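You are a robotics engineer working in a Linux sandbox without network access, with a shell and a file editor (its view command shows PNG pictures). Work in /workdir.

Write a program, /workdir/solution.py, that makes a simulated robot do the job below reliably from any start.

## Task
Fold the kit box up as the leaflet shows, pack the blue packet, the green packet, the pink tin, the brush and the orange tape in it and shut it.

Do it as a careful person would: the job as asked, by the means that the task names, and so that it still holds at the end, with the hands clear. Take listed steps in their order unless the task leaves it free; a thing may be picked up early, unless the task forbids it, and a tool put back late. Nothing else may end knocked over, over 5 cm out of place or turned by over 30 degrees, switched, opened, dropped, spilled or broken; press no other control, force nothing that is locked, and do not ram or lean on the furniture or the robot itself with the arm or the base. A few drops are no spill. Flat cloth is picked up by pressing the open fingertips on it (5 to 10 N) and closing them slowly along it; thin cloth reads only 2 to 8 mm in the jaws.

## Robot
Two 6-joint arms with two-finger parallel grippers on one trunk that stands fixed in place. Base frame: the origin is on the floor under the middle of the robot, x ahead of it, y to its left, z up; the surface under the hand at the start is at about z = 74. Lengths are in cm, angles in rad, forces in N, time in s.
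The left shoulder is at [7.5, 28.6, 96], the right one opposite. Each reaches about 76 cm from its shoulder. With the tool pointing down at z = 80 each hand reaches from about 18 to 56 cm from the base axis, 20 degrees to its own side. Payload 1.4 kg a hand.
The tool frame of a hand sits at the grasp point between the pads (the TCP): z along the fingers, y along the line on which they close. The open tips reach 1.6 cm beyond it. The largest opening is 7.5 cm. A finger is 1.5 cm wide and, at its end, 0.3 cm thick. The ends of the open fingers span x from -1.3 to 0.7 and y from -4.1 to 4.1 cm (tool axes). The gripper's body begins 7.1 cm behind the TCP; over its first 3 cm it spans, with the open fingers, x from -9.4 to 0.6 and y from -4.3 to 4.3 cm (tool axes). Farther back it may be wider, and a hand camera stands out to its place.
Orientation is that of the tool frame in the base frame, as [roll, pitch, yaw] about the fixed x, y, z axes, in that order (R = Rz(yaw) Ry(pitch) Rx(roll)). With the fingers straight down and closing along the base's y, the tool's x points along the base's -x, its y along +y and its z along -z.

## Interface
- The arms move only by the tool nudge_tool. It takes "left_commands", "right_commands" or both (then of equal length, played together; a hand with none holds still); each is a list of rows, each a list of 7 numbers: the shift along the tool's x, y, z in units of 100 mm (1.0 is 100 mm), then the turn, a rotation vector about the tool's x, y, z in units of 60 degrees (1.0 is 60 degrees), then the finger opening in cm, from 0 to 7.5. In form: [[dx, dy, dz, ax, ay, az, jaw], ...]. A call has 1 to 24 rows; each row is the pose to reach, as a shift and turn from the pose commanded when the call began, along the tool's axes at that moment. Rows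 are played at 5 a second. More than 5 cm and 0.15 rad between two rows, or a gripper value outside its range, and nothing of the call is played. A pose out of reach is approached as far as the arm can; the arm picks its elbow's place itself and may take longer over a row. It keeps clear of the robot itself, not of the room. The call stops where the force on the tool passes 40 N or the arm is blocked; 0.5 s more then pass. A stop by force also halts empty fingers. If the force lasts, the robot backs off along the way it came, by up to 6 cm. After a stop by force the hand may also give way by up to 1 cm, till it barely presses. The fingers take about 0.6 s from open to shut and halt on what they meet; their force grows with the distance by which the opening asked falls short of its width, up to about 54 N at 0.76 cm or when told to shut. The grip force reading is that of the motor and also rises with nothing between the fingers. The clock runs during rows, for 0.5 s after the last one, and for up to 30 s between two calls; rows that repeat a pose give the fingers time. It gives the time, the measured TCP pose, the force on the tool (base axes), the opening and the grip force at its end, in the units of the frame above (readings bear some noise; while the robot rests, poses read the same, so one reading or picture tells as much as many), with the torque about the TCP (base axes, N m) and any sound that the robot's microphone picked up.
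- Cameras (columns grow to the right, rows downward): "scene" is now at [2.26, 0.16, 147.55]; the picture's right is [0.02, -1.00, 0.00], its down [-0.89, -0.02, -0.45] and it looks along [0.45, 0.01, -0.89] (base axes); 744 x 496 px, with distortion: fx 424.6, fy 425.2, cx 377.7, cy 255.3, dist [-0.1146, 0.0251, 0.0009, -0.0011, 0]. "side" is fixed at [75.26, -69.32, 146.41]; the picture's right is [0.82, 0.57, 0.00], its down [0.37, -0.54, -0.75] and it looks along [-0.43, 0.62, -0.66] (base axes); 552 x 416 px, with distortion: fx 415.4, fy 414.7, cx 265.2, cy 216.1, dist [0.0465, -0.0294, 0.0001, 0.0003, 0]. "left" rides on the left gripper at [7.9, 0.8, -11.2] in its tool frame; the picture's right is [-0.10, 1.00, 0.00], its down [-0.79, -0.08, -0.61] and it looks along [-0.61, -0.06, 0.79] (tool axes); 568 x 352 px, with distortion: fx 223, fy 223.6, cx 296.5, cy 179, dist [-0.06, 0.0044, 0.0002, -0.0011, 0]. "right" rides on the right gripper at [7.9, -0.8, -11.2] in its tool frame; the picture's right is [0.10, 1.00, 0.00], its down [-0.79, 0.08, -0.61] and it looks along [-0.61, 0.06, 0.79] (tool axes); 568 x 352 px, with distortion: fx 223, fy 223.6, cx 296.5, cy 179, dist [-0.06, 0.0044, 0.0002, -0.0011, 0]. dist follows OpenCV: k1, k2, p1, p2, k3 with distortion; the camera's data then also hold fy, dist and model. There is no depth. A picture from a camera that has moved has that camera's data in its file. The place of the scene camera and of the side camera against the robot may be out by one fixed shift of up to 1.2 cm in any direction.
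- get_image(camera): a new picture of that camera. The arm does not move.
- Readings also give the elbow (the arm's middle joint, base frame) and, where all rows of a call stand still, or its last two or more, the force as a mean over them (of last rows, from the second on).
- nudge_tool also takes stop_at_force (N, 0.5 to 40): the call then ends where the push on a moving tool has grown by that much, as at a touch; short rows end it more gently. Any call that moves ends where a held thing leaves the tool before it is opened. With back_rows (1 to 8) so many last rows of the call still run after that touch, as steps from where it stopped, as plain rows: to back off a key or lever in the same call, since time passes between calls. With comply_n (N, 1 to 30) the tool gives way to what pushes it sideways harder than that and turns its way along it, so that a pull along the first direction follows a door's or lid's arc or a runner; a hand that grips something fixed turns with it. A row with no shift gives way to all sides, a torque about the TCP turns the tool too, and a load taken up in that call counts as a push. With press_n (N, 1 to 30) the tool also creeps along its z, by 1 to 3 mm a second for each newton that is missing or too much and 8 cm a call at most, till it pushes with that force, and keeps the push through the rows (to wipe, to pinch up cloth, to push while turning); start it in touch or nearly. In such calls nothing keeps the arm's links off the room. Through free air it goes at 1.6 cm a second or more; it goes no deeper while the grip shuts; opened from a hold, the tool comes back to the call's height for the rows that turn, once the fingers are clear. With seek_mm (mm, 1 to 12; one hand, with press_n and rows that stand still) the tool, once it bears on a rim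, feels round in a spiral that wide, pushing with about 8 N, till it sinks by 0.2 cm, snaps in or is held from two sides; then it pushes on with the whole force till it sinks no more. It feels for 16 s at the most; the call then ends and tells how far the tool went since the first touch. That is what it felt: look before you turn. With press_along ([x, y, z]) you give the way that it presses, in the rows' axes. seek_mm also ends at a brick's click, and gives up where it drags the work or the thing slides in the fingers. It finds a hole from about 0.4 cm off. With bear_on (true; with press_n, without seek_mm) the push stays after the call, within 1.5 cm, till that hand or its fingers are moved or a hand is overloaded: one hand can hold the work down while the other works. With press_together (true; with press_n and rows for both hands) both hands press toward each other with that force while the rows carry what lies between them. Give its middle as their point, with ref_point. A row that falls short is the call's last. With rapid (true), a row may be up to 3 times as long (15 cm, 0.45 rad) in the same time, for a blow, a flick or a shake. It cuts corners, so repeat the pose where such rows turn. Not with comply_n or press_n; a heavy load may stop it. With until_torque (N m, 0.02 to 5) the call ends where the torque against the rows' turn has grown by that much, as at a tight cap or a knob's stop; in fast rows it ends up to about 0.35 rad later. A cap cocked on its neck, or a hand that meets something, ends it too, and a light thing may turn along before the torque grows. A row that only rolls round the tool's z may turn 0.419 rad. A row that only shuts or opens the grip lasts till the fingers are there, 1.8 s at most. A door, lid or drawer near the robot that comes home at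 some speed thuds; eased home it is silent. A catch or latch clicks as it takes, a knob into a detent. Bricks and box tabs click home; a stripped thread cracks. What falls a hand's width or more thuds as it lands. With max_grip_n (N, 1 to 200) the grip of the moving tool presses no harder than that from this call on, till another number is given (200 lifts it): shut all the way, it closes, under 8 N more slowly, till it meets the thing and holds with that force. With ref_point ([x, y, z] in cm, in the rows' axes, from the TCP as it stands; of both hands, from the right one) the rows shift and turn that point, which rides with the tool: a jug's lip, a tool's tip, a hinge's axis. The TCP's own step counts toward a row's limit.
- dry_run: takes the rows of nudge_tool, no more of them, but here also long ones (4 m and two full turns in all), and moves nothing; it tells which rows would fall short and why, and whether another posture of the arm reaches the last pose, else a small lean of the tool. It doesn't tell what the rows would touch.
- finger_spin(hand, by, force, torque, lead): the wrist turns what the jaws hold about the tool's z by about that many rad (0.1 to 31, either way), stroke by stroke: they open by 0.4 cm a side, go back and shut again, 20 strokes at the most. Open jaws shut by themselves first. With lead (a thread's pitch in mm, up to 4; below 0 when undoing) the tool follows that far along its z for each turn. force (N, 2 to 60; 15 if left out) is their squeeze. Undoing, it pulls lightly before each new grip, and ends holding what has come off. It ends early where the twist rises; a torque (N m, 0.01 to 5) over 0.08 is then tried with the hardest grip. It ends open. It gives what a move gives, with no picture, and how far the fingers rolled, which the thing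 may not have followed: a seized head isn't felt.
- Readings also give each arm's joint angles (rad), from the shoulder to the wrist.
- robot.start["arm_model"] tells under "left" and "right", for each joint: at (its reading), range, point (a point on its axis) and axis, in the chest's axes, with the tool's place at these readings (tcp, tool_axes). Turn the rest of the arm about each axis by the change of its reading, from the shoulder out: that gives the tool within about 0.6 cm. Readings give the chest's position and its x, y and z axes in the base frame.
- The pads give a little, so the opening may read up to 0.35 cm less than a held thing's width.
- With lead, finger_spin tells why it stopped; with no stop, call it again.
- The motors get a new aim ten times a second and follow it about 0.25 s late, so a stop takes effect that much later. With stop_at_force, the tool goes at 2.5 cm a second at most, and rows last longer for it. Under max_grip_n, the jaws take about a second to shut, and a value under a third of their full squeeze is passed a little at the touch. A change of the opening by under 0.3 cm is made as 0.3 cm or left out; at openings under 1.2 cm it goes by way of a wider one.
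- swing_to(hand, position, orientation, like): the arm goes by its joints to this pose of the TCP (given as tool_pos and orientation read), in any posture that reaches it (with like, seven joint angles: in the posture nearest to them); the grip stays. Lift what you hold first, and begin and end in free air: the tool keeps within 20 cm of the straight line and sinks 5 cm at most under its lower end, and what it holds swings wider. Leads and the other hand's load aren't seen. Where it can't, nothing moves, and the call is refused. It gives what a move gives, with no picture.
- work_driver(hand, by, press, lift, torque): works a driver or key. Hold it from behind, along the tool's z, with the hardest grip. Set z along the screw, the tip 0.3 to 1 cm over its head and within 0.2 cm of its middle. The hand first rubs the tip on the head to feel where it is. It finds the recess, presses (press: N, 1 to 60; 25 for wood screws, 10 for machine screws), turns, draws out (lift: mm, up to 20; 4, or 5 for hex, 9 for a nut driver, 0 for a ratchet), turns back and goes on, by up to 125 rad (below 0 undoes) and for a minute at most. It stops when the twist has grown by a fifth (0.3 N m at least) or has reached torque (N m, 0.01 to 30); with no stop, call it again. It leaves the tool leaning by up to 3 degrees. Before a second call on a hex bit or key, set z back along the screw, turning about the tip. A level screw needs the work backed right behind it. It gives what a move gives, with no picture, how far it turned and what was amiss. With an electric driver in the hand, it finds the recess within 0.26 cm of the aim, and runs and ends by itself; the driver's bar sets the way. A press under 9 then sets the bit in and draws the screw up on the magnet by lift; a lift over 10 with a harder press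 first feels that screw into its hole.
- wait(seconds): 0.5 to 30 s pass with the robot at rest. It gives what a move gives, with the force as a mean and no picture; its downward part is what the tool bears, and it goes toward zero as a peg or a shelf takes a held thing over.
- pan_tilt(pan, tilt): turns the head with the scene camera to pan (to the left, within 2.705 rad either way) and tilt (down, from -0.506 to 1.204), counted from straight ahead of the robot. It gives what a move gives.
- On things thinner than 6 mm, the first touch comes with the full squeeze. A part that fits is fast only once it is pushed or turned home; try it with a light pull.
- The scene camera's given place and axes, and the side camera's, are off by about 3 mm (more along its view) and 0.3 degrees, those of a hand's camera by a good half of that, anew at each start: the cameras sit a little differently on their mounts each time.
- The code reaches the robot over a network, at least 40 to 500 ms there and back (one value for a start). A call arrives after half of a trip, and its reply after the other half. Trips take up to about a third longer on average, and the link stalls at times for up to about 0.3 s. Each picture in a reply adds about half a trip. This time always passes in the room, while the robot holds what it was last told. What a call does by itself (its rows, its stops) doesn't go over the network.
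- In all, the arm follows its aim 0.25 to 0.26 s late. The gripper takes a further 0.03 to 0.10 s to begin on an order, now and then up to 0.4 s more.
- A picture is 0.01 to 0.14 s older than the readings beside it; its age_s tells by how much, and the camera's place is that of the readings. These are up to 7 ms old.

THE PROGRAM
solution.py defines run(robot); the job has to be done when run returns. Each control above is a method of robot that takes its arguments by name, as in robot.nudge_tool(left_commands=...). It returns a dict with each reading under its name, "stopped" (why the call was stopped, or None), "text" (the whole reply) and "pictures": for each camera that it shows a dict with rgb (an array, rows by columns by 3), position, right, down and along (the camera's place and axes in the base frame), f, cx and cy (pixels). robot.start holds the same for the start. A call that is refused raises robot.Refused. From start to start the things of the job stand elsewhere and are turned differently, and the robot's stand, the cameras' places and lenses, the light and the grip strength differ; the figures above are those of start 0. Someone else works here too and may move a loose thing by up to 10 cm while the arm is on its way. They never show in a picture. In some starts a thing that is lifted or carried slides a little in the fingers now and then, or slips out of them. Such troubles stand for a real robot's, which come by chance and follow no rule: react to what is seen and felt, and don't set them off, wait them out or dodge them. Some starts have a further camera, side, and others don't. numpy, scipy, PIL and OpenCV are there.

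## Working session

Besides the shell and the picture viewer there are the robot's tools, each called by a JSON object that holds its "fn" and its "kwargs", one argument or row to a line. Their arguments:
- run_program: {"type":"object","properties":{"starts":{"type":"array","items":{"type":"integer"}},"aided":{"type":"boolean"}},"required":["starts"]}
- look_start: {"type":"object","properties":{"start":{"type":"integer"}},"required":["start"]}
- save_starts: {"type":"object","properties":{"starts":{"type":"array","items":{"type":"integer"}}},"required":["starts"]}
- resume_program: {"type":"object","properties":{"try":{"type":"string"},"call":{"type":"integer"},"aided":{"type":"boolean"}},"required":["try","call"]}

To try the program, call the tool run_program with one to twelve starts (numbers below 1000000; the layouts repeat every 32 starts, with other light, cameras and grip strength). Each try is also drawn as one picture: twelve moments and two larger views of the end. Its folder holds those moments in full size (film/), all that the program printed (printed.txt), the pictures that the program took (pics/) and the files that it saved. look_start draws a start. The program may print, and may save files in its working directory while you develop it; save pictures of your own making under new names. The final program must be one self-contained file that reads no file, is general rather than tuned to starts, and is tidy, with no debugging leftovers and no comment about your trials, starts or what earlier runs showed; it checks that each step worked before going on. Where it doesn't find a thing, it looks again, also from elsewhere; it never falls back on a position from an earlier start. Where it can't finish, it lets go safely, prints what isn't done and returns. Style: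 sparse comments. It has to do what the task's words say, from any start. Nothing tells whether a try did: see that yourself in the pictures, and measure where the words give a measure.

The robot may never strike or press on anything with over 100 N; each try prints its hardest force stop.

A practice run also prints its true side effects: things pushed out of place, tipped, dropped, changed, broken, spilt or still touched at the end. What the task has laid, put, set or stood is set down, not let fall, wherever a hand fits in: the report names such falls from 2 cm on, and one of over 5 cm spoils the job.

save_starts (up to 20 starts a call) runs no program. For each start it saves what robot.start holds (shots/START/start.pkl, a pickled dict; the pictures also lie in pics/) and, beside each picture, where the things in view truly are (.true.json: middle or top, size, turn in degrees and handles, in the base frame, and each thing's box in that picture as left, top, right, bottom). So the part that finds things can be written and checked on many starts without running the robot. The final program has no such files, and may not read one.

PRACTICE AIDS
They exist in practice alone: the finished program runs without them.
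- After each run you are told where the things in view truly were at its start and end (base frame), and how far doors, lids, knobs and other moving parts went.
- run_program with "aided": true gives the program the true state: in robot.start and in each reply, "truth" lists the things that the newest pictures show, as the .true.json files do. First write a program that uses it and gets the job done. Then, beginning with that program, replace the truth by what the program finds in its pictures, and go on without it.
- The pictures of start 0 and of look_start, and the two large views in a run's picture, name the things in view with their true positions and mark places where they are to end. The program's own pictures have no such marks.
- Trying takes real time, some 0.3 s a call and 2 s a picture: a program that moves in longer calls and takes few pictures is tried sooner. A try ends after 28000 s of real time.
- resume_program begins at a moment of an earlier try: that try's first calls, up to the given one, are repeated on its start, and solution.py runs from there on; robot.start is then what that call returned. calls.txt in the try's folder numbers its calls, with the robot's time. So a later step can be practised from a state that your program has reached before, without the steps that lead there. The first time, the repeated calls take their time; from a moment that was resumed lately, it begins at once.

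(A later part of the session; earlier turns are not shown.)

```bash
cd /workdir; wc -l src/*; cat mk.sh; cat /tmp/sub.py; cat /tmp/full.py; ls ck | tail -50
```

```text
    90 src/a_base.py
   134 src/b_reach.py
   126 src/c_arm.py
    94 src/d_box.py
   164 src/d_room.py
   174 src/d_view.py
   215 src/e_rig.py
   204 src/f_eyes.py
   319 src/g_strokes.py
   367 src/h_fold.py
   159 src/i_pack.py
   104 src/j_shut.py
   100 src/x_aid.py
    39 src/x_eyes.py
    19 src/x_main.py
  2308 total
#!/bin/bash
cd /workdir/src; cat a_base.py b_reach.py c_arm.py d_box.py d_view.py d_room.py e_rig.py f_eyes.py g_strokes.py h_fold.py i_pack.py j_shut.py x_aid.py ${1:-x_main.py} > ../solution.py; cd ..; python3 -c "import solution"
def sub(path, old, new, count=1):
    s = open(path).read()
    assert old in s, (path, old)
    open(path, 'w').write(s.replace(old, new, count))
H, G, B, M, E, D, C = ['/workdir/src/' + f for f in ('h_fold.py', 'g_strokes.py', 'b_reach.py', 'x_main.py', 'e_rig.py', 'd_box.py', 'c_arm.py')]
import sys,time,pickle; sys.path.insert(0,'/workdir'); sys.path.insert(0,'/tmp')
_t=open('/tmp/ev.py').read().replace("'a_base b_reach c_arm d_box d_view d_room e_rig f_eyes'","'a_base b_reach c_arm d_box d_view d_room e_rig f_eyes g_strokes h_fold i_pack j_shut'").replace('job=Eyes(','job=Job(')
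exec(_t)
def state(run,n,s=27):
    D=look(run,n); job=Job(Fake(cam.start(s))); job.box=Box(D['fit'][0]); job.box.angle=dict(D['fit'][1]); job.room.__dict__.update(D['room']); job.room.items=dict(D['items']); job.error,job.spread=D['error'],D['spread']
    for h in HANDS: job.arms[h].__dict__.update(D['arms'][h])
    job.log=lambda *a: None
    return job,D
063_start27_cal.pkl
063_start27_sides.pkl
065_start12_cal.pkl
065_start27_cal.pkl
065_start27_ears.pkl
065_start27_flaps.pkl
065_start27_flat.pkl
065_start27_front.pkl
065_start27_sides.pkl
065_start27_wings.pkl
068_start10_cal.pkl
068_start12_cal.pkl
068_start16_cal.pkl
068_start21_cal.pkl
068_start30_cal.pkl
068_start4_cal.pkl
072_start10_cal.pkl
072_start10_ears.pkl
072_start10_flat.pkl
072_start10_sides.pkl
072_start12_cal.pkl
072_start12_ears.pkl
072_start12_flat.pkl
072_start12_sides.pkl
072_start16_cal.pkl
072_start16_ears.pkl
072_start16_flat.pkl
072_start16_sides.pkl
072_start21_cal.pkl
072_start21_ears.pkl
072_start21_flat.pkl
072_start21_sides.pkl
072_start2_cal.pkl
072_start2_ears.pkl
072_start2_flat.pkl
072_start2_sides.pkl
072_start30_cal.pkl
072_start30_ears.pkl
072_start30_flat.pkl
072_start30_sides.pkl
072_start4_cal.pkl
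072_start9_cal.pkl
072_start9_ears.pkl
072_start9_flat.pkl
072_start9_sides.pkl
old
```

```bash
cd /workdir; cat src/a_base.py src/b_reach.py src/c_arm.py src/d_box.py
```

```text
import re

import numpy as np
import cv2
from scipy.spatial.transform import Rotation

DEG = np.pi / 180
EX, EY, EZ = np.eye(3)
HANDS = ('left', 'right')
OTHER = dict(left='right', right='left')
TABLE = 74.
TIP = np.array([0.05, 0., 1.6])


class Trouble(Exception):
    """A step that did not work."""


class Cramped(Trouble):
    """A step that the arms cannot do with the box where it is."""


def vec(*a):
    return np.array(a, float)


def norm(v):
    return np.linalg.norm(v, axis=-1)


def unit(v):
    v = np.asarray(v, float)
    return v / norm(v)[..., None]


def dot(a, b):
    return (a * b).sum(-1)


def cross(a, b):
    a, b = np.asarray(a, float), np.asarray(b, float)
    return a[..., [1, 2, 0]] * b[..., [2, 0, 1]] - a[..., [2, 0, 1]] * b[..., [1, 2, 0]]


def along(amount, direction):
    return np.asarray(amount, float)[..., None] * direction


def turned(R, v):
    return (R @ np.asarray(v, float)[..., None])[..., 0]


def skew(a):
    return cross(np.eye(3), np.asarray(a, float)[..., None, :])


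def spin(axis, angle):
    K, a = skew(axis), np.asarray(angle, float)[..., None, None]
    return np.eye(3) + np.sin(a) * K + (1 - np.cos(a)) * (K @ K)


def rotv(v):
    v = np.asarray(v, float)
    if v.ndim == 1:
        return cv2.Rodrigues(v)[0]
    return spin(v / (norm(v)[..., None] + 1e-12), norm(v))


def logr(R):
    w = vec(R[2, 1] - R[1, 2], R[0, 2] - R[2, 0], R[1, 0] - R[0, 1]) / 2
    s, c = np.sqrt(w @ w), (R[0, 0] + R[1, 1] + R[2, 2] - 1) / 2
    if c < -0.9:
        return Rotation.from_matrix(R).as_rotvec()
    return w * (np.arctan2(s, c) / s if s > 1e-9 else 1.)


def frame(z, x):
    z, x = np.broadcast_arrays(unit(z), np.asarray(x, float))
    x = unit(x - along(dot(z, x), z))
    return np.stack([x, cross(z, x), z], -1)


def wrap(a, period=2 * np.pi):
    return (a + period / 2) % period - period / 2


def grid(*values):
    """Every combination of the values, one flat array for each."""
    return [a.ravel() for a in np.meshgrid(*[np.asarray(v, float) for v in values], indexing='ij')]


# ---------------------------------------------------------------- reach and clearance

LOW, HIGH = vec(-2.58, -1.54, .3, -1.54, .03, -2.06), vec(3.02, 2.06, 3.05, 1.54, 3.11, 2.06)
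# x, y, z, radius, share of the jaw's opening in y
BALLS = np.array([[-4.4, 0, -12, 3.2, 0], [7.9, 0, -11.2, 2.2, 0], [3, 0, -12, 1, 0], [-4.4, 0, -16.7, 3.6, 0]] +
                 [[x, y * s, z, r, k * s] for s in (1, -1) for x, y, z, r, k in
                  ((-1.2, 2.6, -8.6, 2.5, 0), (-7.6, 2.6, -8.6, 2.5, 0), (-1.3, .8, -2.8, 1.9, .5),
                   (-1.2, 1.3, -5.8, 2, .5), (-5.2, 1.3, -5.8, 2, .5))])
RADII = np.r_[BALLS[:, 3], 4.2, 4.5, 4, 4.5, 6.5, 7]
HULL = np.array([[7.9, 0, -11.2, 2.8, 0], [-4.4, 0, -16.7, 4, 0]] +
                [[x, y * s, z, r, k * s] for s in (1, -1) for x, y, z, r, k in
                 ((-9.4, 4.3, -7.1, 1, 0), (.6, 4.3, -7.1, 0, 0), (-8, 2.8, -5.8, .5, .5), (.7, 2.8, -5.8, 0, .5))])


def pitched(out, angle):
    return along(np.sin(angle), out) + along(np.cos(angle), EZ)


def on_hand(table, tip, R, jaw):
    local = table[:, :3] - TIP + along(np.asarray(jaw)[..., None] * table[:, 4], EY)
    return tip[..., None, :] + local @ np.swapaxes(R, -1, -2)


def posture(side, tip, R):
    """Nominal joint angles, spare reach (cm) and points on the forearm for arrays of fingertip poses."""
    z, x = R[..., 2], R[..., 0]
    w = tip - 4.41 * x - 18.25 * z
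    turn = np.arctan2(w[..., 1] - 30 * side, w[..., 0] - 6)
    out = along(np.cos(turn), EX) + along(np.sin(turn), EY)
    n = cross(EZ, out)
    pitch = np.arctan2(dot(z, out), z[..., 2]) % (2 * np.pi)
    link = pitched(out, pitch)
    wrist, shoulder = w - 7.39 * link, vec(6, 30 * side, 96) + 2 * out
    a, b = dot(wrist - shoulder, out), wrist[..., 2] - 96
    d = np.hypot(a, b)
    bend = np.arccos(np.clip((d * d - 26.4 ** 2 - 25.22 ** 2) / (2 * 26.4 * 25.22), -1, 1))
    lift = np.arctan2(a, b) - np.arctan2(25.22 * np.sin(bend), 26.4 + 25.22 * np.cos(bend))
    inward = cross(n, link)
    q = np.stack([-side * turn, lift, bend + .242, pitch - lift - bend - .242,
                  np.pi / 2 + side * np.arcsin(np.clip(dot(z, n), -1, 1)),
                  -side * np.arctan2(dot(cross(inward, x), z), dot(inward, x))], -1)
    spare = np.minimum(51.3 - d, 20 * np.minimum(q - LOW, HIGH - q).min(-1))
    elbow = shoulder + 26.4 * pitched(out, lift)
    return q, spare, np.stack([w - 5 * inward] + [wrist + (elbow - wrist) * t for t in (0, .25, .5, .75, 1)], -2)


def tip_pose(side, q):
    """The inverse of posture."""
    turn, lift, bend, pitch, yaw, roll = np.moveaxis(q, -1, 0)
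    out = along(np.cos(turn), EX) + along(-side * np.sin(turn), EY)
    n, link = cross(EZ, out), pitched(out, lift + bend + pitch)
    z = along(np.sin(yaw), link) - along(side * np.cos(yaw), n)
    x = turned(spin(z, -side * roll), cross(n, link))
    w = vec(6, 30 * side, 96) + 2 * out + 26.4 * pitched(out, lift) + 25.22 * pitched(out, lift + bend - .242) + 7.39 * link
    return w + 4.41 * x + 18.25 * z, frame(z, x)


def covering(tip, R, jaw, forearm):
    return np.concatenate([on_hand(BALLS, tip, R, jaw), forearm], -2)


def plate_gap(balls):
    return (np.hypot(np.maximum(balls[..., 0] - 16, 0), np.maximum(balls[..., 2] - 90, 0)) - RADII).min(-1) - 1


def arm_gap(balls, others):
    """Gap between arrays of covered arms and one list of covered arms."""
    others, radii = others.reshape(-1, 3), np.resize(RADII, others.size // 3)
    square = dot(balls, balls)[..., None] + dot(others, others) - 2 * balls @ others.T
    return ((np.sqrt(np.maximum(square, 0)) - radii).min(-1) - RADII).min(-1)


def floor_gap(tip, R, jaw):
    return (on_hand(HULL, tip, R, jaw)[..., 2] - HULL[:, 3]).min(-1) - TABLE


def hand_gap(tip, R, jaw, points):
    """A lower bound of the distance from the hand to the nearest of the points."""
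    x, y, z = np.moveaxis((points - tip[..., None, :]) @ R, -1, 0)
    y, back = abs(y), -z
    wide = y - np.asarray(jaw)[..., None] / 2
    finger = np.maximum.reduce([x - .65, (-x - .65 - back) * .71, -x - 8, -wide, (wide - .3 - .34 * back) * .95, z, back - 8.7])
    body = np.maximum.reduce([x - .6, -x - 9.4, y - 4.3, 8.7 - back, back - 22])
    camera = np.maximum.reduce([x - 10.2, -x, y - 2.8, 10.4 - back, back - 15.5])
    return np.minimum(np.minimum(finger, body), camera).min(-1, initial=99.)


def strained(tip, R, force):
    """Roughly the pose to command so that the fingertips push with that force; and the wrist's twist."""
    lever = R @ vec(4.41, 0, 21.1)
    twist = cross(lever, force) / 900
    return tip + cross(twist, lever) + .2 * force, rotv(twist) @ R, norm(twist)


def leanings(limit, step=10, rolls=24):
    """Tool orientations that point down within so many degrees."""
    a, b, roll = grid(*[np.arange(-limit, limit + 1, step)] * 2, np.arange(rolls) * 2 * np.pi / rolls)
    return (rotv((along(a, EX) + along(b, EY)) * DEG) @ spin(EZ, roll) @ frame(-EZ, -EX))[np.hypot(a, b) <= limit + 3]


def key(tip, R, jaw=0., force=(0, 0, 0), moment=(0, 0, 0)):
    """A waypoint: fingertip pose, opening and the push that the hand is to exert there."""
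    return [np.asarray(v, float) for v in (tip, R, jaw, force, moment)]


class Stroke:
    """Alternative runs of waypoints, as arrays over (alternative, waypoint)."""

    def __init__(self, keys, cost=0., end=0., **traits):
        shapes = ((3,), (3, 3), (), (3,), (3,))
        n = np.broadcast_shapes((1,), *[v.shape[:v.ndim - len(s)] for k in keys for v, s in zip(k, shapes)])
        self.tip, self.R, self.jaw, self.force, self.moment = (
            np.stack([np.broadcast_to(k[i], n + s) for k in keys], 1) for i, s in enumerate(shapes))
        self.cost, self.end, self.index = np.zeros(n) + cost, np.zeros(n) + end, np.arange(n[0])
        self.__dict__.update(traits)

    def only(self, chosen):
        new = Stroke.__new__(Stroke)
        new.__dict__ = {name: v[chosen] for name, v in self.__dict__.items()}
        return new

    def moved(self, R, t):
        new = self.only(slice(None))
        new.tip, new.R, new.force, new.moment = self.tip @ R.T + t, R @ self.R, self.force @ R.T, self.moment @ R.T
        return new

    def keys(self, i=0):
        return [key(*k) for k in zip(self.tip[i], self.R[i], self.jaw[i], self.force[i], self.moment[i])]

    def balls(self, side):
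        poses = (self.tip, self.R), strained(self.tip, self.R, self.force)[:2]
        return np.concatenate([covering(tip, R, self.jaw, posture(side, tip, R)[2]) for tip, R in poses], 1)


# ---------------------------------------------------------------- arms

JOINTS = [0, 1, 3, 4, 5, 6]
STIFF = vec(80, 80, 80, 10, 10, 10)                      # N m / rad
DRAG, LOAD_DRAG = vec(.42, .42, .36, .11, .115, .115), 0.15
FLEX = vec(.04, .04, .03, .42, .35, .35) * DEG           # rad / N m, beyond the encoders
PLAY = vec(.16, .07, .02, .03, .08, .06) * DEG


class Arm:
    """Kinematics of one arm and a model of its soft joints."""

    def __init__(self, name, start):
        m, chest = start['arm_model'][name], np.array(start['chest position'])
        self.name, self.side = name, 1 if name == 'left' else -1
        self.q0 = np.array(m['at'])[JOINTS]
        self.lo, self.hi = np.array(m['range'])[JOINTS].T
        self.points = np.array(m['point'])[JOINTS] + chest
        self.axes = np.array([unit(m['axis'][j]) for j in JOINTS])
        self.gens = [(skew(a), skew(a) @ skew(a)) for a in self.axes]
        self.p0 = np.array(m['tcp']) + chest
        self.R0 = Rotation.from_matrix(np.array(m['tool_axes']).T).as_matrix()
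        self.offset = np.zeros(6)
        self.read(start)
        self.cmd = self.q.copy()
        self.aim = self.fk(self.q)[:2]
        self.jaw = self.width
        self.rub = np.zeros(6)
        self.force = np.zeros(6)
        self.goal = None
        self.way = self.q.copy()
        self.lost = False

    def fk(self, q):
        R, t = np.eye(3), np.zeros(3)
        P, A = np.empty((6, 3)), np.empty((6, 3))
        d = q - self.q0
        s, c = np.sin(d), 1 - np.cos(d)
        for i, (K, KK) in enumerate(self.gens):
            P[i], A[i] = R @ self.points[i] + t, R @ self.axes[i]
            R = R + R @ (s[i] * K + c[i] * KK)
            t = P[i] - R @ self.points[i]
        return R @ self.p0 + t, R @ self.R0, P, A

    def ik(self, p, R, q, steps=40):
        """Joint angles for a TCP pose, and what is left of the error in cm."""
        q = np.array(q, float)
        for _ in range(steps):
            pc, Rc, P, A = self.fk(q)
            e = np.concatenate([p - pc, 20 * logr(R @ Rc.T)])
            if e @ e < 1e-5:
                break
            J = np.vstack([cross(A, pc - P).T, 20 * A.T])
            d = np.linalg.solve(J.T @ J + np.eye(6) * min(4., .05 + e @ e), J.T @ e)
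            new = np.clip(q + d * min(1., .5 / max(abs(d).max(), 1e-9)), self.lo, self.hi)
            if abs(new - q).max() < 1e-5:
                break
            q = new
        return q, float(np.sqrt(e @ e))

    def read(self, reply):
        p = np.array(reply[self.name + '_tool_pos'])
        R = Rotation.from_euler('xyz', reply[self.name + '_orientation']).as_matrix()
        self.q = self.ik(p, R, np.array(reply[self.name + '_joint angles'])[JOINTS])[0]
        self.width, self.squeeze = reply[self.name + '_grip_width'], reply[self.name + '_finger_force']

    def planned(self):
        p, R = self.fk(self.way)[:2]
        return p + R @ TIP, R

    def balls(self):
        poses = self.planned(), (self.aim[0] + self.aim[1] @ TIP, self.aim[1])
        return np.array([covering(tip, R, self.jaw, posture(self.side, tip, R)[2]) for tip, R in poses])

    def lose_track(self, cmd):
        self.cmd, self.aim, self.goal = cmd, self.fk(cmd)[:2], None
        self.force = np.zeros(6)
        self.way, self.lost = self.true_q(), True

    def torques(self, q, force):
        """Joint torques of the arm's weight and of a push by the tool."""
        p, R, P, A = self.fk(q)
        mass = vec(0, 1.2, 1., .45, .35, .6) * 9.8
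        at = np.array([P[0], (P[1] + P[2]) / 2, (P[2] + P[3]) / 2, P[4], P[5], p + R @ vec(-4, 0, -8)])
        moment = np.cumsum((mass[:, None] * at)[::-1], 0)[::-1] - np.cumsum(mass[::-1])[::-1, None] * P
        weight = (cross(moment, -EZ) * A).sum(1) / 100
        return weight, (cross(A, p + R @ TIP - P) @ force[:3] + A @ force[3:]) / 100

    def hidden(self, q, force, rub):
        """True joint angles minus read ones."""
        weight, push = self.torques(q, force)
        return self.offset + FLEX * (weight - push) - PLAY * rub

    def true_q(self):
        return self.q + self.hidden(self.q, self.force, self.rub)

    def pose(self):
        p, R = self.fk(self.true_q())[:2]
        return p + R @ TIP, R

    def lag(self):
        """Joint torques that the motors exert beyond the arm's weight."""
        return (self.cmd - self.q) * STIFF

    def felt(self):
        """The push of the tool, as the joints' deflection shows it."""
        p, R, P, A = self.fk(self.q)
        weight, push = self.torques(self.q, self.force)
        drag = DRAG + LOAD_DRAG * abs(push - weight)
        J = cross(A, p + R @ TIP - P) / 100 / drag[:, None]
        return np.linalg.lstsq(J, self.lag() / drag - self.rub, rcond=None)[0]

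    def commands(self, track):
        """Motor aims for a list of (true joint angles, push): deflection and friction are added in."""
        out, last, rub = [], self.q if self.goal is None else self.goal, self.rub
        for theta, force in track:
            weight, push = self.torques(theta, force)
            q = theta - self.offset - FLEX * (weight - push)
            rub = np.clip(rub + (q - last) / (0.12 * DEG), -1, 1)
            last = q
            drag = DRAG + LOAD_DRAG * abs(push - weight)
            out.append(np.clip(q + PLAY * rub + (push + rub * drag) / STIFF, self.lo + .004, self.hi - .004))
        self.rub, self.goal, self.force, self.way = rub, last, np.array(track[-1][1], float), track[-1][0]
        return out


# ---------------------------------------------------------------- the box

# Box frame: u across, v from the front wall toward the lid, z up from the table.
CARD = .3


def sprung(angle):
    """Where a crease comes to rest after it was folded so far."""
    return .6 * (angle - 20)


def both_sides(half):
    return half + [(-u, v) for u, v in half[::-1]]


def panel_table():
    """name: parent, middle of the crease, outward direction, outline; all as the blank lies flat."""
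    table = {
        'base': (None, (0, 0), (0, 1), both_sides([(10.15, -9.15), (10.15, 9.15)])),
        'front': ('base', (0, -9.15), (0, -1), both_sides([(10.2, -14.2), (10.2, -9.15)])),
        'top': ('front', (0, -14.2), (0, -1), both_sides([(9.85, -14.9), (9.85, -14.2)])),
        'inner': ('top', (0, -14.9), (0, -1), both_sides([(9.55, -19.82), (9.85, -14.9)])),
        'back': ('base', (0, 9.15), (0, 1), both_sides([(10.2, 9.15), (10.2, 14.2)])),
        'lid': ('back', (0, 14.2), (0, 1), both_sides([(9.7, 14.2), (9.7, 31.55)])),
        'flap': ('lid', (0, 31.55), (0, 1), both_sides([(9.4, 31.55), (8.15, 35.92)]))}
    ear = [(10.5, 8.8), (15.05, 8.8), (15.05, 12.8), (13.9, 14.7), (10.5, 14.7)]
    wing = [(9.7, 15.), (11.6, 16.05), (13.1, 18.), (14.05, 19.6), (14.05, 29.5), (9.7, 31.05)]
    for s, tag in ((1, '+'), (-1, '-')):
        def mirrored(points, t=1):
            return [(s * u, t * v) for u, v in points][::s * t]
        table['side' + tag] = 'base', (10.15 * s, 0), (s, 0), mirrored([(10.15, -8.8), (15.2, -8.8), (15.2, 8.8), (10.15, 8.8)])
        table['front ear' + tag] = 'side' + tag, (12.8 * s, -8.8), (0, -1), mirrored(ear, -1)
        table['back ear' + tag] = 'side' + tag, (12.8 * s, 8.8), (0, 1), mirrored(ear)
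        table['wing' + tag] = 'lid', (9.7 * s, 24.5), (s, 0), mirrored(wing)
    return table


class Panel:
    def __init__(self, parent, crease, out, outline):
        self.parent, self.crease, self.out = parent, vec(*crease, CARD / 2), vec(*out, 0)
        self.axis = cross(self.out, EZ)
        self.corners = np.array([(u, v, CARD / 2) for u, v in outline])
        self.length = ((self.corners - self.crease) @ self.out).max()
        self.rim = np.vstack([np.linspace(a, b, int(norm(b - a) / 1.2) + 1, endpoint=False)
                              for a, b in zip(self.corners, np.roll(self.corners, -1, 0))])


PANELS = {name: Panel(*row) for name, row in panel_table().items()}


def panel_frames(angle):
    """For each panel the motion (R, t) that takes it from lying flat to its place in the box frame."""
    frames = {'base': (np.eye(3), np.zeros(3))}
    for name, panel in PANELS.items():
        if panel.parent:
            Q, (R, t) = rotv(along(angle[name] * DEG, panel.axis)), frames[panel.parent]
            frames[name] = R @ Q, t + turned(R, panel.crease - Q @ panel.crease)
    return frames


def placement(pose):
    return rotv(EZ * pose[2]), vec(pose[0], pose[1], TABLE)


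def family(name):
    return [name] + [n for child, panel in PANELS.items() if panel.parent == name for n in family(child)]


class Box:
    def __init__(self, pose):
        self.pose = np.array(pose, float)
        self.angle = dict.fromkeys(PANELS, 0.)

    def angles(self):
        return np.array([list(self.angle.values())])

    def rims(self, skip=(), **angles):
        """Points on the panels' outlines, in the box frame."""
        frames = panel_frames({**self.angle, **angles})
        return np.vstack([PANELS[n].rim[:0 if n in skip else None] @ R.T + t for n, (R, t) in frames.items()])

    def raised(self, skip=(), **angles):
        points = self.rims(skip, **angles)
        return points[points[:, 2] > 1.2]

    def world(self, points, pose=None):
        R, t = placement(self.pose if pose is None else pose)
        return points @ R.T + t

    def local(self, points):
        R, t = placement(self.pose)
        return (points - t) @ R
```

```bash
cd /workdir; cat src/g_strokes.py
```

```text
# ---------------------------------------------------------------- strokes, in the box frame

CREASE = 35.                                             # N cm that a long crease resists with
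SPAN = {'side': 7., 'wing': 3.5, 'flap': 5., 'inne': 2.4}


def free_edge(box, name):
    """The middle of a panel's free edge, and the panel's slope against the table in degrees."""
    panel, (R, t) = PANELS[name], panel_frames(box.angle)[name]
    out = R @ panel.out
    return R @ (panel.crease + panel.length * panel.out) + t, wrap(np.arctan2(out[2], out @ panel.out) / DEG - 130, 360) + 130


def heading(slope):
    return along(np.cos(slope * DEG), EY) + along(np.sin(slope * DEG), EZ)


def rolled(panel, roll, rock, flip):
    """The tool with its pads along a crease: rolled about it from upright, and rocked in the pads' plane."""
    return spin(panel.axis, roll * DEG) @ spin(panel.out, rock * DEG) @ frame(-EZ, along(flip, panel.axis))


def stations(name, coarse):
    span = SPAN[name[:4]]
    return np.linspace(-span, span, 3 if coarse else 5), (1, -1), np.arange(-36, 37, 12 if coarse else 6)


def pinch_stroke(box, name, coarse=False):
    """One fingertip presses down at the crease, the other clamps the panel's edge and takes it up as the hand rolls."""
    panel, (edge, slope) = PANELS[name], free_edge(box, name)
    t, flip, rock, top = grid(*stations(name, coarse), [32] if coarse else (26, 32, 37, 42))
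    span = (panel.length + 1.2 * (name == 'inner')) * np.cos(slope * DEG)
    crease = vec(*edge[:2], CARD) - span * panel.out + along(t, panel.axis)

    def at(roll, jaw, press=0., moment=0., pull=0., inward=0., lift=0.):
        R, press, wide = rolled(panel, roll, rock, flip), along(press + 0 * t, EZ), max(jaw, span - .5)
        corner = turned(R, along(.65 * np.clip(-8 * R[:, 2, 0], -1, 1), EX) + along(flip * (wide / 2 + .1), EY))
        return key(crease - inward * panel.out - corner + lift * EZ, R, jaw, -press - pull * panel.out, moment * panel.axis - cross(corner, press))

    jaw, last = min(7.5, span + 1.7), span - (1.3 if slope < 7 else 2.3)
    keys = [at(-3.5, jaw, inward=jaw - span - .8, lift=lift) for lift in (6, 1, 0)]
    keys += [at(-3.5, jaw, 20, -5 * jaw, inward=jaw - span - .8), at(-4, span - .55, 20, -5 * span, 2)]
    keys += [at(2, span - .9, 20, 12, 4), at(9, span - 1.3, 20, 28, 2), at(.6 * top, last, 18, CREASE + 5), at(top, last, 25 - .32 * top, CREASE + 10)]
    return Stroke(keys, abs(t) / 100 + abs(rock) / 25 + (42 - top) / 14, top=top)


def capture_keys(box, name, t, flip, rock, lean):
    """Waypoints that bring a raised panel between the pads; and how deep it then lies."""
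    panel, (edge, slope) = PANELS[name], free_edge(box, name)
    R, tilt = rolled(panel, -lean, rock, flip), spin(panel.axis, -lean * DEG)
    corner = .65 * abs(np.sin(rock * DEG))
    hover = .45 * (edge[2] > 1.7)
    depth = np.minimum(3., (edge[2] - hover - .3 * np.sin(lean * DEG)) / np.cos(lean * DEG) - corner)
    skew_angle = np.clip(90 - lean - slope, -20, 65)
    jaw = np.minimum(7.5, (depth + corner) * np.tan(abs(skew_angle) * DEG) + 2.4)
    outer = edge + along(t, panel.axis) - along(depth, tilt @ EZ)
    touch = -3. * EZ * (not hover)

    def at(opening, gap, force=0 * EZ, lift=0.):
        return key(outer + gap * panel.out - along(opening / 2, tilt @ panel.out) + along(lift, tilt @ EZ), R, opening, force)

    return [at(jaw, 1.1, lift=depth + 2.5), at(jaw, 1.1, touch), at(jaw, -.2, touch), at(jaw - 1.8, -.2, touch)], depth, skew_angle


def capture_cost(depth, skew_angle, rock):
    return np.exp((skew_angle - 46) / 6) + np.exp((1.1 - depth) * 2.5) + abs(rock) / 60


def roll_stroke(box, name, coarse=False):
    """Take a panel by its faces and roll it far over, so that it springs back to about upright."""
    panel, slope = PANELS[name], free_edge(box, name)[1]
    leans = np.minimum(coarse[:1] if coarse else (0, 8, 16, 24, 32, 40), max(0., 88 - slope))
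    t, flip, rock, lean, top = grid(*stations(name, coarse), leans, (28,) if name == 'flap' else coarse[1:] if coarse else (30, 40, 48, 55, 61))
    keys, depth, skew_angle = capture_keys(box, name, t, flip, rock, lean)

    def at(roll, lift, load=1., jaw=0., back=0.):
        out = spin(panel.axis, roll * DEG) @ EZ
        offset = along(panel.length - depth + back, out) + lift * EZ
        force = -3 * load * EZ
        return key(panel.crease + along(t, panel.axis) + offset, rolled(panel, roll, rock, flip), jaw, force,
                   load * CREASE * panel.axis - cross(offset, force))

    keys += [at(-lean, .6, .8), at(top / 3 - lean / 2, .6), at(top * .7, .4), at(top, 0), at(top / 2, .2, .5),
             at(0 * top, .2, 0), at(0 * top, .2, 0, 3.), at(0 * top, 0, 0, 3., depth + 1.5)]
    risk = capture_cost(depth, skew_angle, rock)
    return Stroke(keys, risk + (top.max() - top) / 4, risk=risk, top=top + 90)


def flatten_stroke(box, name, coarse=False):
    """The back of the shut fingers bears on an upright panel's edge and lays it flat onto its parent."""
    panel, start = PANELS[name], box.angle[name]
    t, flip, rock = grid(*stations(name, coarse))

    def at(angle, down, inward, gap=0., lift=0.):
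        Q = rotv(panel.axis * angle * DEG)
        if angle < 110:
            tip = Q @ (panel.length * panel.out - CARD / 2 * EZ) + .6 * panel.out - .9 * EZ
        else:
            tip = Q @ ((panel.length - .9) * panel.out - CARD / 2 * EZ) + .3 * panel.out
        tip = panel.crease + tip + along(t, panel.axis) + along(lift + .5 * abs(np.sin(rock * DEG)), EZ) + gap * panel.out
        return key(tip, rolled(panel, 0, rock, flip), 0., -down * EZ - inward * panel.out)

    most = 20 if 'side' in name else 13
    keys = [at(start, 0, 0, 1, 5), at(start, 0, 0, 1), at(start, 0, 0), at(95, .3, 1.2), at(115, 1.2, 2.5), at(135, 4, 3.5),
            at(147, .65 * most, 4), at(160, most, 3), at(175, most, 2), at(150, 5, 1.5), at(115, 1, 1), at(88, 0, 0), at(88, 0, 0, .5, 5)]
    return Stroke(keys[::2] if coarse else keys, cost=abs(t) / 100 + abs(rock) / 30)


def folding_strokes(box, name):
    """Coarse versions of what it takes to stand a panel up."""
    def at(angle):
        later = Box(box.pose)
        later.angle = {**box.angle, name: max(angle, box.angle[name])}
        return later
    first = [pinch_stroke(box, name, True), roll_stroke(at(24), name, (20, 30))] if box.angle[name] < 45 else []
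    return first + [roll_stroke(at(50), name, (16, 36))]


def ear_stroke(box, name, coarse=False):
    """Take an ear of an upright side from above and turn it in."""
    panel, start = PANELS[name], box.angle[name]
    outward = np.sign(panel.crease[0]) * EX
    reach, flip, rock, end = grid((3.9, 4.5), (1, -1), (-14, -7, 0, 7, 14), [162 if start > -10 else 100] if coarse else (65, 100, 130, 150, 162, 170))

    def at(angle, side=88., jaw=0., lift=0.):
        R, t = panel_frames({**box.angle, panel.parent: side})[panel.parent]
        Q = R @ spin(panel.axis, (angle + 0 * reach) * DEG)
        tip = R @ panel.crease + t + turned(Q, along(reach, panel.out)) + (lift + .5) * EZ
        return key(tip, Q @ spin(EZ, rock * DEG) @ frame(-outward, along(flip, panel.out)), jaw)

    side = (box.angle[panel.parent] + 88) / 2
    keys = [at(start, side, 4., 5.), at(start, side, 4.)] + [at(start + (end - start) * k / 4) for k in range(5)]
    rest = np.maximum(sprung(end), start)
    keys += [at((end + rest) / 2), at(rest, 94), at(rest, 92, 2.5), at(rest, 92, 2.5, 5.)]
    return Stroke(keys, abs(rock) / 30 + (170 - end) / 8 + 4.5 - reach, panel.out[1], top=end)


def hold_stroke(box, press, near):
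    """Press the shut fingers on a panel that lies flat."""
    frames = panel_frames(box.angle)
    spots = [(u, v, CARD) for name, vs in (('front', [-12]), ('base', [-5, 0, 3, 5.5]), ('back', [11.7]), ('lid', [17, 22]))
             for v in vs for u in (-5, 0, 5) if frames[name][0][2, 2] > .995]
    spots, R = np.array(spots), leanings(30, 15, 12)
    i, j = (a.astype(int) for a in grid(range(len(spots)), range(len(R))))
    tip, R = spots[i], R[j]
    keys = [key(tip + 7 * EZ, R), key(tip + EZ, R), key(tip, R, 0, -press * EZ)]
    return Stroke(keys, cost=norm(tip - near) / 10 + 4 * (1 + R[:, 2, 2]) + (abs(tip[:, 1]) > 9) * press / 8)


def wall_point(front, slope, reach):
    """A point on the inner wall's outer face, given the front wall's and the inner wall's slopes."""
    hinge = PANELS['front'].crease + 5.05 * heading(180 - front) + .7 * heading(180 - (front + slope) / 2)
    return hinge + reach * heading(180 - slope) - CARD / 2 * heading(90 - slope)


def raise_stroke(box, coarse=False):
    """Take the inner wall by its faces and stand the front wall up with it."""
    panel = PANELS['inner']
    leans = np.minimum((35,) if coarse else (10, 20, 30, 38, 45), 95 - free_edge(box, 'inner')[1])
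    t, flip, rock, lean = grid(*stations('inner', coarse), leans)
    keys, depth, skew_angle = capture_keys(box, 'inner', t, flip, rock, lean)

    def at(front, slope, force, jaw=0., back=0.):
        slope = slope + 0 * t
        tip = np.array([wall_point(f, s, panel.length - d + b) for f, s, d, b in np.broadcast(front, slope, depth, back)])
        return key(tip + along(t, panel.axis), rolled(panel, slope - 90, rock, flip), jaw, force, .5 * CREASE * panel.axis * (jaw == 0))

    first, bend = np.maximum(box.angle['front'], (90 - lean) / 2.2), np.clip(box.angle['top'] + box.angle['inner'], 23, 60)
    keys += [at(first, 90 - lean, -1.5 * EZ), at(62, 69 + bend, vec(0, 1.5, -1.5)), at(92, 120 + bend / 4, vec(0, 3.5, -2))]
    keys += [at(55, 55 + bend, 0 * EZ, jaw, back) for jaw, back in ((0, 0), (3, 0), (3, depth + 1.5))]
    risk = capture_cost(depth, skew_angle, rock)
    return Stroke(keys, risk, -1, risk=risk)


def tuck_stroke(box, coarse=False):
    """One fingertip rolls the inner wall over the ears while the other backs the front wall; then both squeeze."""
    panel, front, slope = PANELS['inner'], box.angle['front'], free_edge(box, 'inner')[1]
    t, flip, rock = grid((-1.5, 0, 1.5), (1, -1), np.arange(-24, 25, 12 if coarse else 6))

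    def at(front, slope, lean, jaw=None, inward=0., down=0., gap=0., lift=0.):
        tip = wall_point(front, slope, 4.1)
        closing = heading(lean)
        jaw = jaw or (tip[1] + 9.3 + 3 * np.cos(front * DEG)) / closing[1]
        middle = tip - gap * heading(90 - slope) - (jaw / 2 + .15 * (slope < 200)) * closing + lift * EZ
        force = vec(0, inward, -down)
        return key(middle + along(t, panel.axis), rolled(panel, -lean, rock, flip), jaw, force, cross(tip - middle, force))

    def astride(front, slope, height):
        span = wall_point(front, slope, 4.1) - PANELS['front'].crease - height * heading(180 - front) + CARD * heading(90 - front)
        return np.arctan2(span[2], span[1]) / DEG, norm(span)

    later = [(86, 175, 18, None, 0, 7), (87, 195, 16, None, -1, 9), (88, 215, 12, None, 0, 9), (89, 235, 7, None, 1, 7), (90, 252, 3, None, 1, 4)]
    if slope - front < 50:
        keys = [at(front, slope, 28, 5.2, gap=gap, lift=lift) for gap, lift in ((2, 5), (2, 0), (0, 0))]
        keys += [at(front + (84 - front) * k, slope + (150 - slope) * k, 28 - 6 * k, 5.2, 2.5 * k ** .5, 4 * k ** 3) for k in (.25, .5, .75, 1)]
    else:
        pressed = max(slope + 10, 166)
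        lean, jaw = astride(front, pressed, 3.9)
        keys = [at(front, slope, lean, jaw + 1.3, gap=2, lift=lift) for lift in (5, 0)] + [at(front, slope, lean, jaw + 1.3)]
        keys += [at(front, (slope + pressed) / 2, lean, jaw + 1.3, 0, 1), at(front, pressed, lean, jaw + 1.3, 0, 2)]
        for k in (0, 1 / 3, 2 / 3, 1):
            angles = front + (87 - front) * k, pressed + (200 - pressed) * k
            keys.append(at(*angles, *astride(*angles, 3.9 - 1.1 * k), 2 * k, 2 + 2 * k))
        later = later[2:]
    end = key(vec(0, -8.8, 1.4) + along(t, panel.axis), rolled(panel, 0 * t, rock, flip), 0.)
    keys += [at(*row) for row in later] + [end, key(end[0] + 7 * EZ, end[1], 2.6)]
    return Stroke(keys, abs(t) / 5 + abs(rock) / 20, -1)


def handle_keys(box, name, coarse=False):
    """Alternatives for taking an upright wall from above."""
    panel = PANELS[name]
    t, flip, rock = grid(np.linspace(-5, 5, 3), (1, -1), np.arange(-30, 31, 15))
    slope = 90. if name == 'front' else (box.angle[name] + 88) / 2
    out = spin(panel.axis, slope * DEG) @ panel.out
    return panel.crease + along(t, panel.axis) + 2.8 * out - (name == 'front') * .35 * panel.out, rolled(panel, slope - 90, rock, flip), rock


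def lid_point(back, slope, reach, inward=0., across=0.):
    """A point so far along the lid from its hinge and so far from its middle plane."""
    return (PANELS['back'].crease + 5.05 * heading(back) + along(reach, heading(slope)) + along(inward, heading(slope + 90))
            + along(across, EX))


def lid_end(box):
    return lid_point(box.angle['back'], box.angle['back'] + box.angle['lid'], 17.35)


def scoop(lean, turn=0.):
    """The tool leans back from the lid, with the fingers' straight edge toward it."""
    return spin(EX, -lean * DEG) @ spin(EZ, turn * DEG) @ frame(-EZ, -EY)


def lift_stroke(box):
    """Take a wing lightly, so that it can turn between the pads, and lift the lid with it."""
    side, reach, first, last, top = grid((1, -1), (7.5, 9.5), (-15, 0), (0, 10, 20, 30), (66, 76, 86))
    back, slope = box.angle['back'], box.angle['back'] + box.angle['lid']
    tilt = side * (np.where(side > 0, box.angle['wing+'], box.angle['wing-']) - 90)

    def at(share, load=0., jaw=0., away=0.):
        angle = slope + (top - slope) * share
        R = spin(EX, (first + (last - first) * share) * DEG) @ frame(-EZ, EY)
        tip = lid_point(back + .9 * (angle - slope), angle, reach, 2.2, 9.7 * side - 2.2 * np.sin(tilt * DEG))
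        return key(tip - away * R[:, :, 2], R, jaw, load * (lid_point(0, angle, .8, 1) - lid_point(0, angle, 0)))

    keys = [at(0, 0, 3., 5), at(0, 0, 3.), at(0)] + [at(k, 2 + 1.5 * k) for k in (.2, .4, .6, .8, 1)]
    keys += [at(.7, 1), at(.4), at(.4, 0, 3.), at(.4, 0, 3., 6)]
    return Stroke(keys, (86 - top) / 8 + np.exp((top - last - 62) / 4) + abs(first) / 30, 1, top=top)


def push_stroke(box):
    """The shut fingers reach under the lid's end and push it over, till it is two thirds shut."""
    t, first_lean, last_turn, last_lean = grid((-5, 0, 5), (25, 32, 40), (-80, -55, -30, 0, 30, 55, 80), (15, 25, 35))
    first = vec(box.angle['back'], box.angle['lid'])
    upright = vec(118, 0) + max(29, first[1]) * vec(-1, 1)
    depth = np.clip((lid_end(box)[2] - 1.8) / np.cos(first_lean * DEG), 1.5, 3.5)

    def at(back, lid, push=0., down=0., gap=0., lift=0.):
        slope = back + lid
        share = np.clip((slope - 45) / 100, 0, 1)
        lean = first_lean + (last_lean - first_lean) * share
        deep = depth + (5.5 - depth) * min(1., 1.5 * share) + max(0., slope - 118) / 10
        R = scoop(lean, last_turn * share)
        under = lid_point(back, slope, 17.35, -.15, t) + along(deep, R[:, :, 2])
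        corner = np.where((slope < 90 - lean)[:, None], under, lid_point(back, slope, 17.35 - deep, -.15, t))
        tip = corner - along(.65 * np.clip(4 * R[:, :, 0] @ heading(slope + 90), -1, 1), R[:, :, 0])
        inward = -heading(slope) * np.clip((115 - slope) / 30, 0, 3) * (push > 0)
        return key(tip + gap * EY + lift * EZ, R, 0., push * heading(slope + 90) + inward - down * EZ)

    keys = [at(*first, gap=5, lift=6), at(*first, gap=5), at(*first, .1)]
    keys += [at(*(first + (upright - first) * k), 1.5 + k) for k in (.2, .4, .6, .8, 1)] + [at(*upright, 2.4)]
    keys += [at(89, 46, 2.5, .5), at(89, 58, 2.5, 1), at(89, 58, gap=5, lift=4)]
    return Stroke(keys, abs(t) / 20 + abs(last_turn) / 120 + (40 - first_lean) / 15 + (35 - last_lean) / 60, 1)


def clasp_stroke(box):
    """In step with the push: hold the front wall, then lean out of the flap's way, still backing the wall, and leave."""
    t, flip, rock = grid((-5, 0, 5), (1, -1), np.arange(-20, 21, 10))
    R = rolled(PANELS['front'], 0 * t, rock, flip)
    tip = vec(0, -8.8, 2.8) + along(t, EX)
    keys = [key(tip + 6 * EZ, R, 3.), key(tip, R, 3.), key(tip, R)] + [key(tip, R, 0, -12 * EZ, -50 * EX)] * 5
    lean = spin(EX, 30 * DEG)
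    tip, R = vec(0, -9.1, 3.3) + along(t, EX) + 1.05 * lean @ EY, lean @ R
    keys += [key(tip, R, 2.1)] * 2 + [key(tip + 4 * lean @ EZ - EY, R, 2.1), key(tip + 5 * EZ - 7 * EY, R, 2.1)]
    return Stroke(keys, abs(t) / 15 + abs(rock) / 20, -1)


def cap_stroke(start, flap):
    """The open fingers straddle the lid's end: one bends the flap in behind the front wall, the other presses the lid home."""
    t, flip, rock, jaw = grid((-5, 0, 5), (1, -1), np.arange(-24, 25, 8), (4.4, 5.))
    rest, reach, taken = min(flap, 90.), 3.15, max(64., start + 2)

    def astride(touch, end, lean, force, lift):
        middle = touch + along(end * jaw / 2, heading(lean)) + along(.65 * abs(np.sin(rock * DEG)) + lift, EZ)
        return key(middle + along(t, EX), rolled(PANELS['front'], -lean, rock, flip), jaw, force, cross(touch - middle, force))

    def bending(lid, flap, down=2., lift=0.):
        slope, normal = 88 + lid, heading(178 + lid + flap)
        lean = np.arcsin(reach * np.sin(flap * DEG) / jaw) / DEG + slope - 180
        touch = lid_point(88, slope, 17.35) + reach * heading(slope + flap) - CARD / 2 * normal
        return astride(touch, 1, lean, (flap - rest) * .45 / reach * normal - down * EZ, lift)

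    def pressing(lid, lean, down, lift=0.):
        return astride(lid_point(88, 88 + lid, 14, -CARD / 2), -1, lean + 0 * t, -down * EZ, lift)

    keys = [bending(start, rest, 0, 5), bending(start, rest, 0, 2), bending(taken, rest)]
    keys += [bending(taken + (70 - taken) * k, rest + (108 - rest) * k, 1.) for k in (1 / 3, 2 / 3, 1)] + [bending(76, 106), bending(81, 101)]
    keys += [pressing(86, 12, 6), pressing(92, -5, 16), pressing(92, -5, 0), pressing(92, -5, 0, 7)]
    return Stroke(keys, abs(t) / 15 + abs(rock) / 20, -1)


def prop_stroke():
    """The shut fingers stand on the table against the back wall."""
    t, flip, rock, lean = grid((-4, 0, 4), (1, -1), np.arange(-24, 25, 8), (12, 19))
    R = rolled(PANELS['front'], lean, rock, flip)
    tip = along(t, EX) + 9.7 * EY + along(.65 * abs(np.sin(rock * DEG)), EZ)
    keys = [key(tip + vec(0, 4, 9), R), key(tip + vec(0, 2.5, 1), R), key(tip + .7 * EZ, R), key(tip, R, 0, -18 * EZ)]
    return Stroke(keys + [key(tip, R), key(tip + vec(0, 3, 8), R)], abs(t) / 15 + abs(rock) / 20, 1)
```

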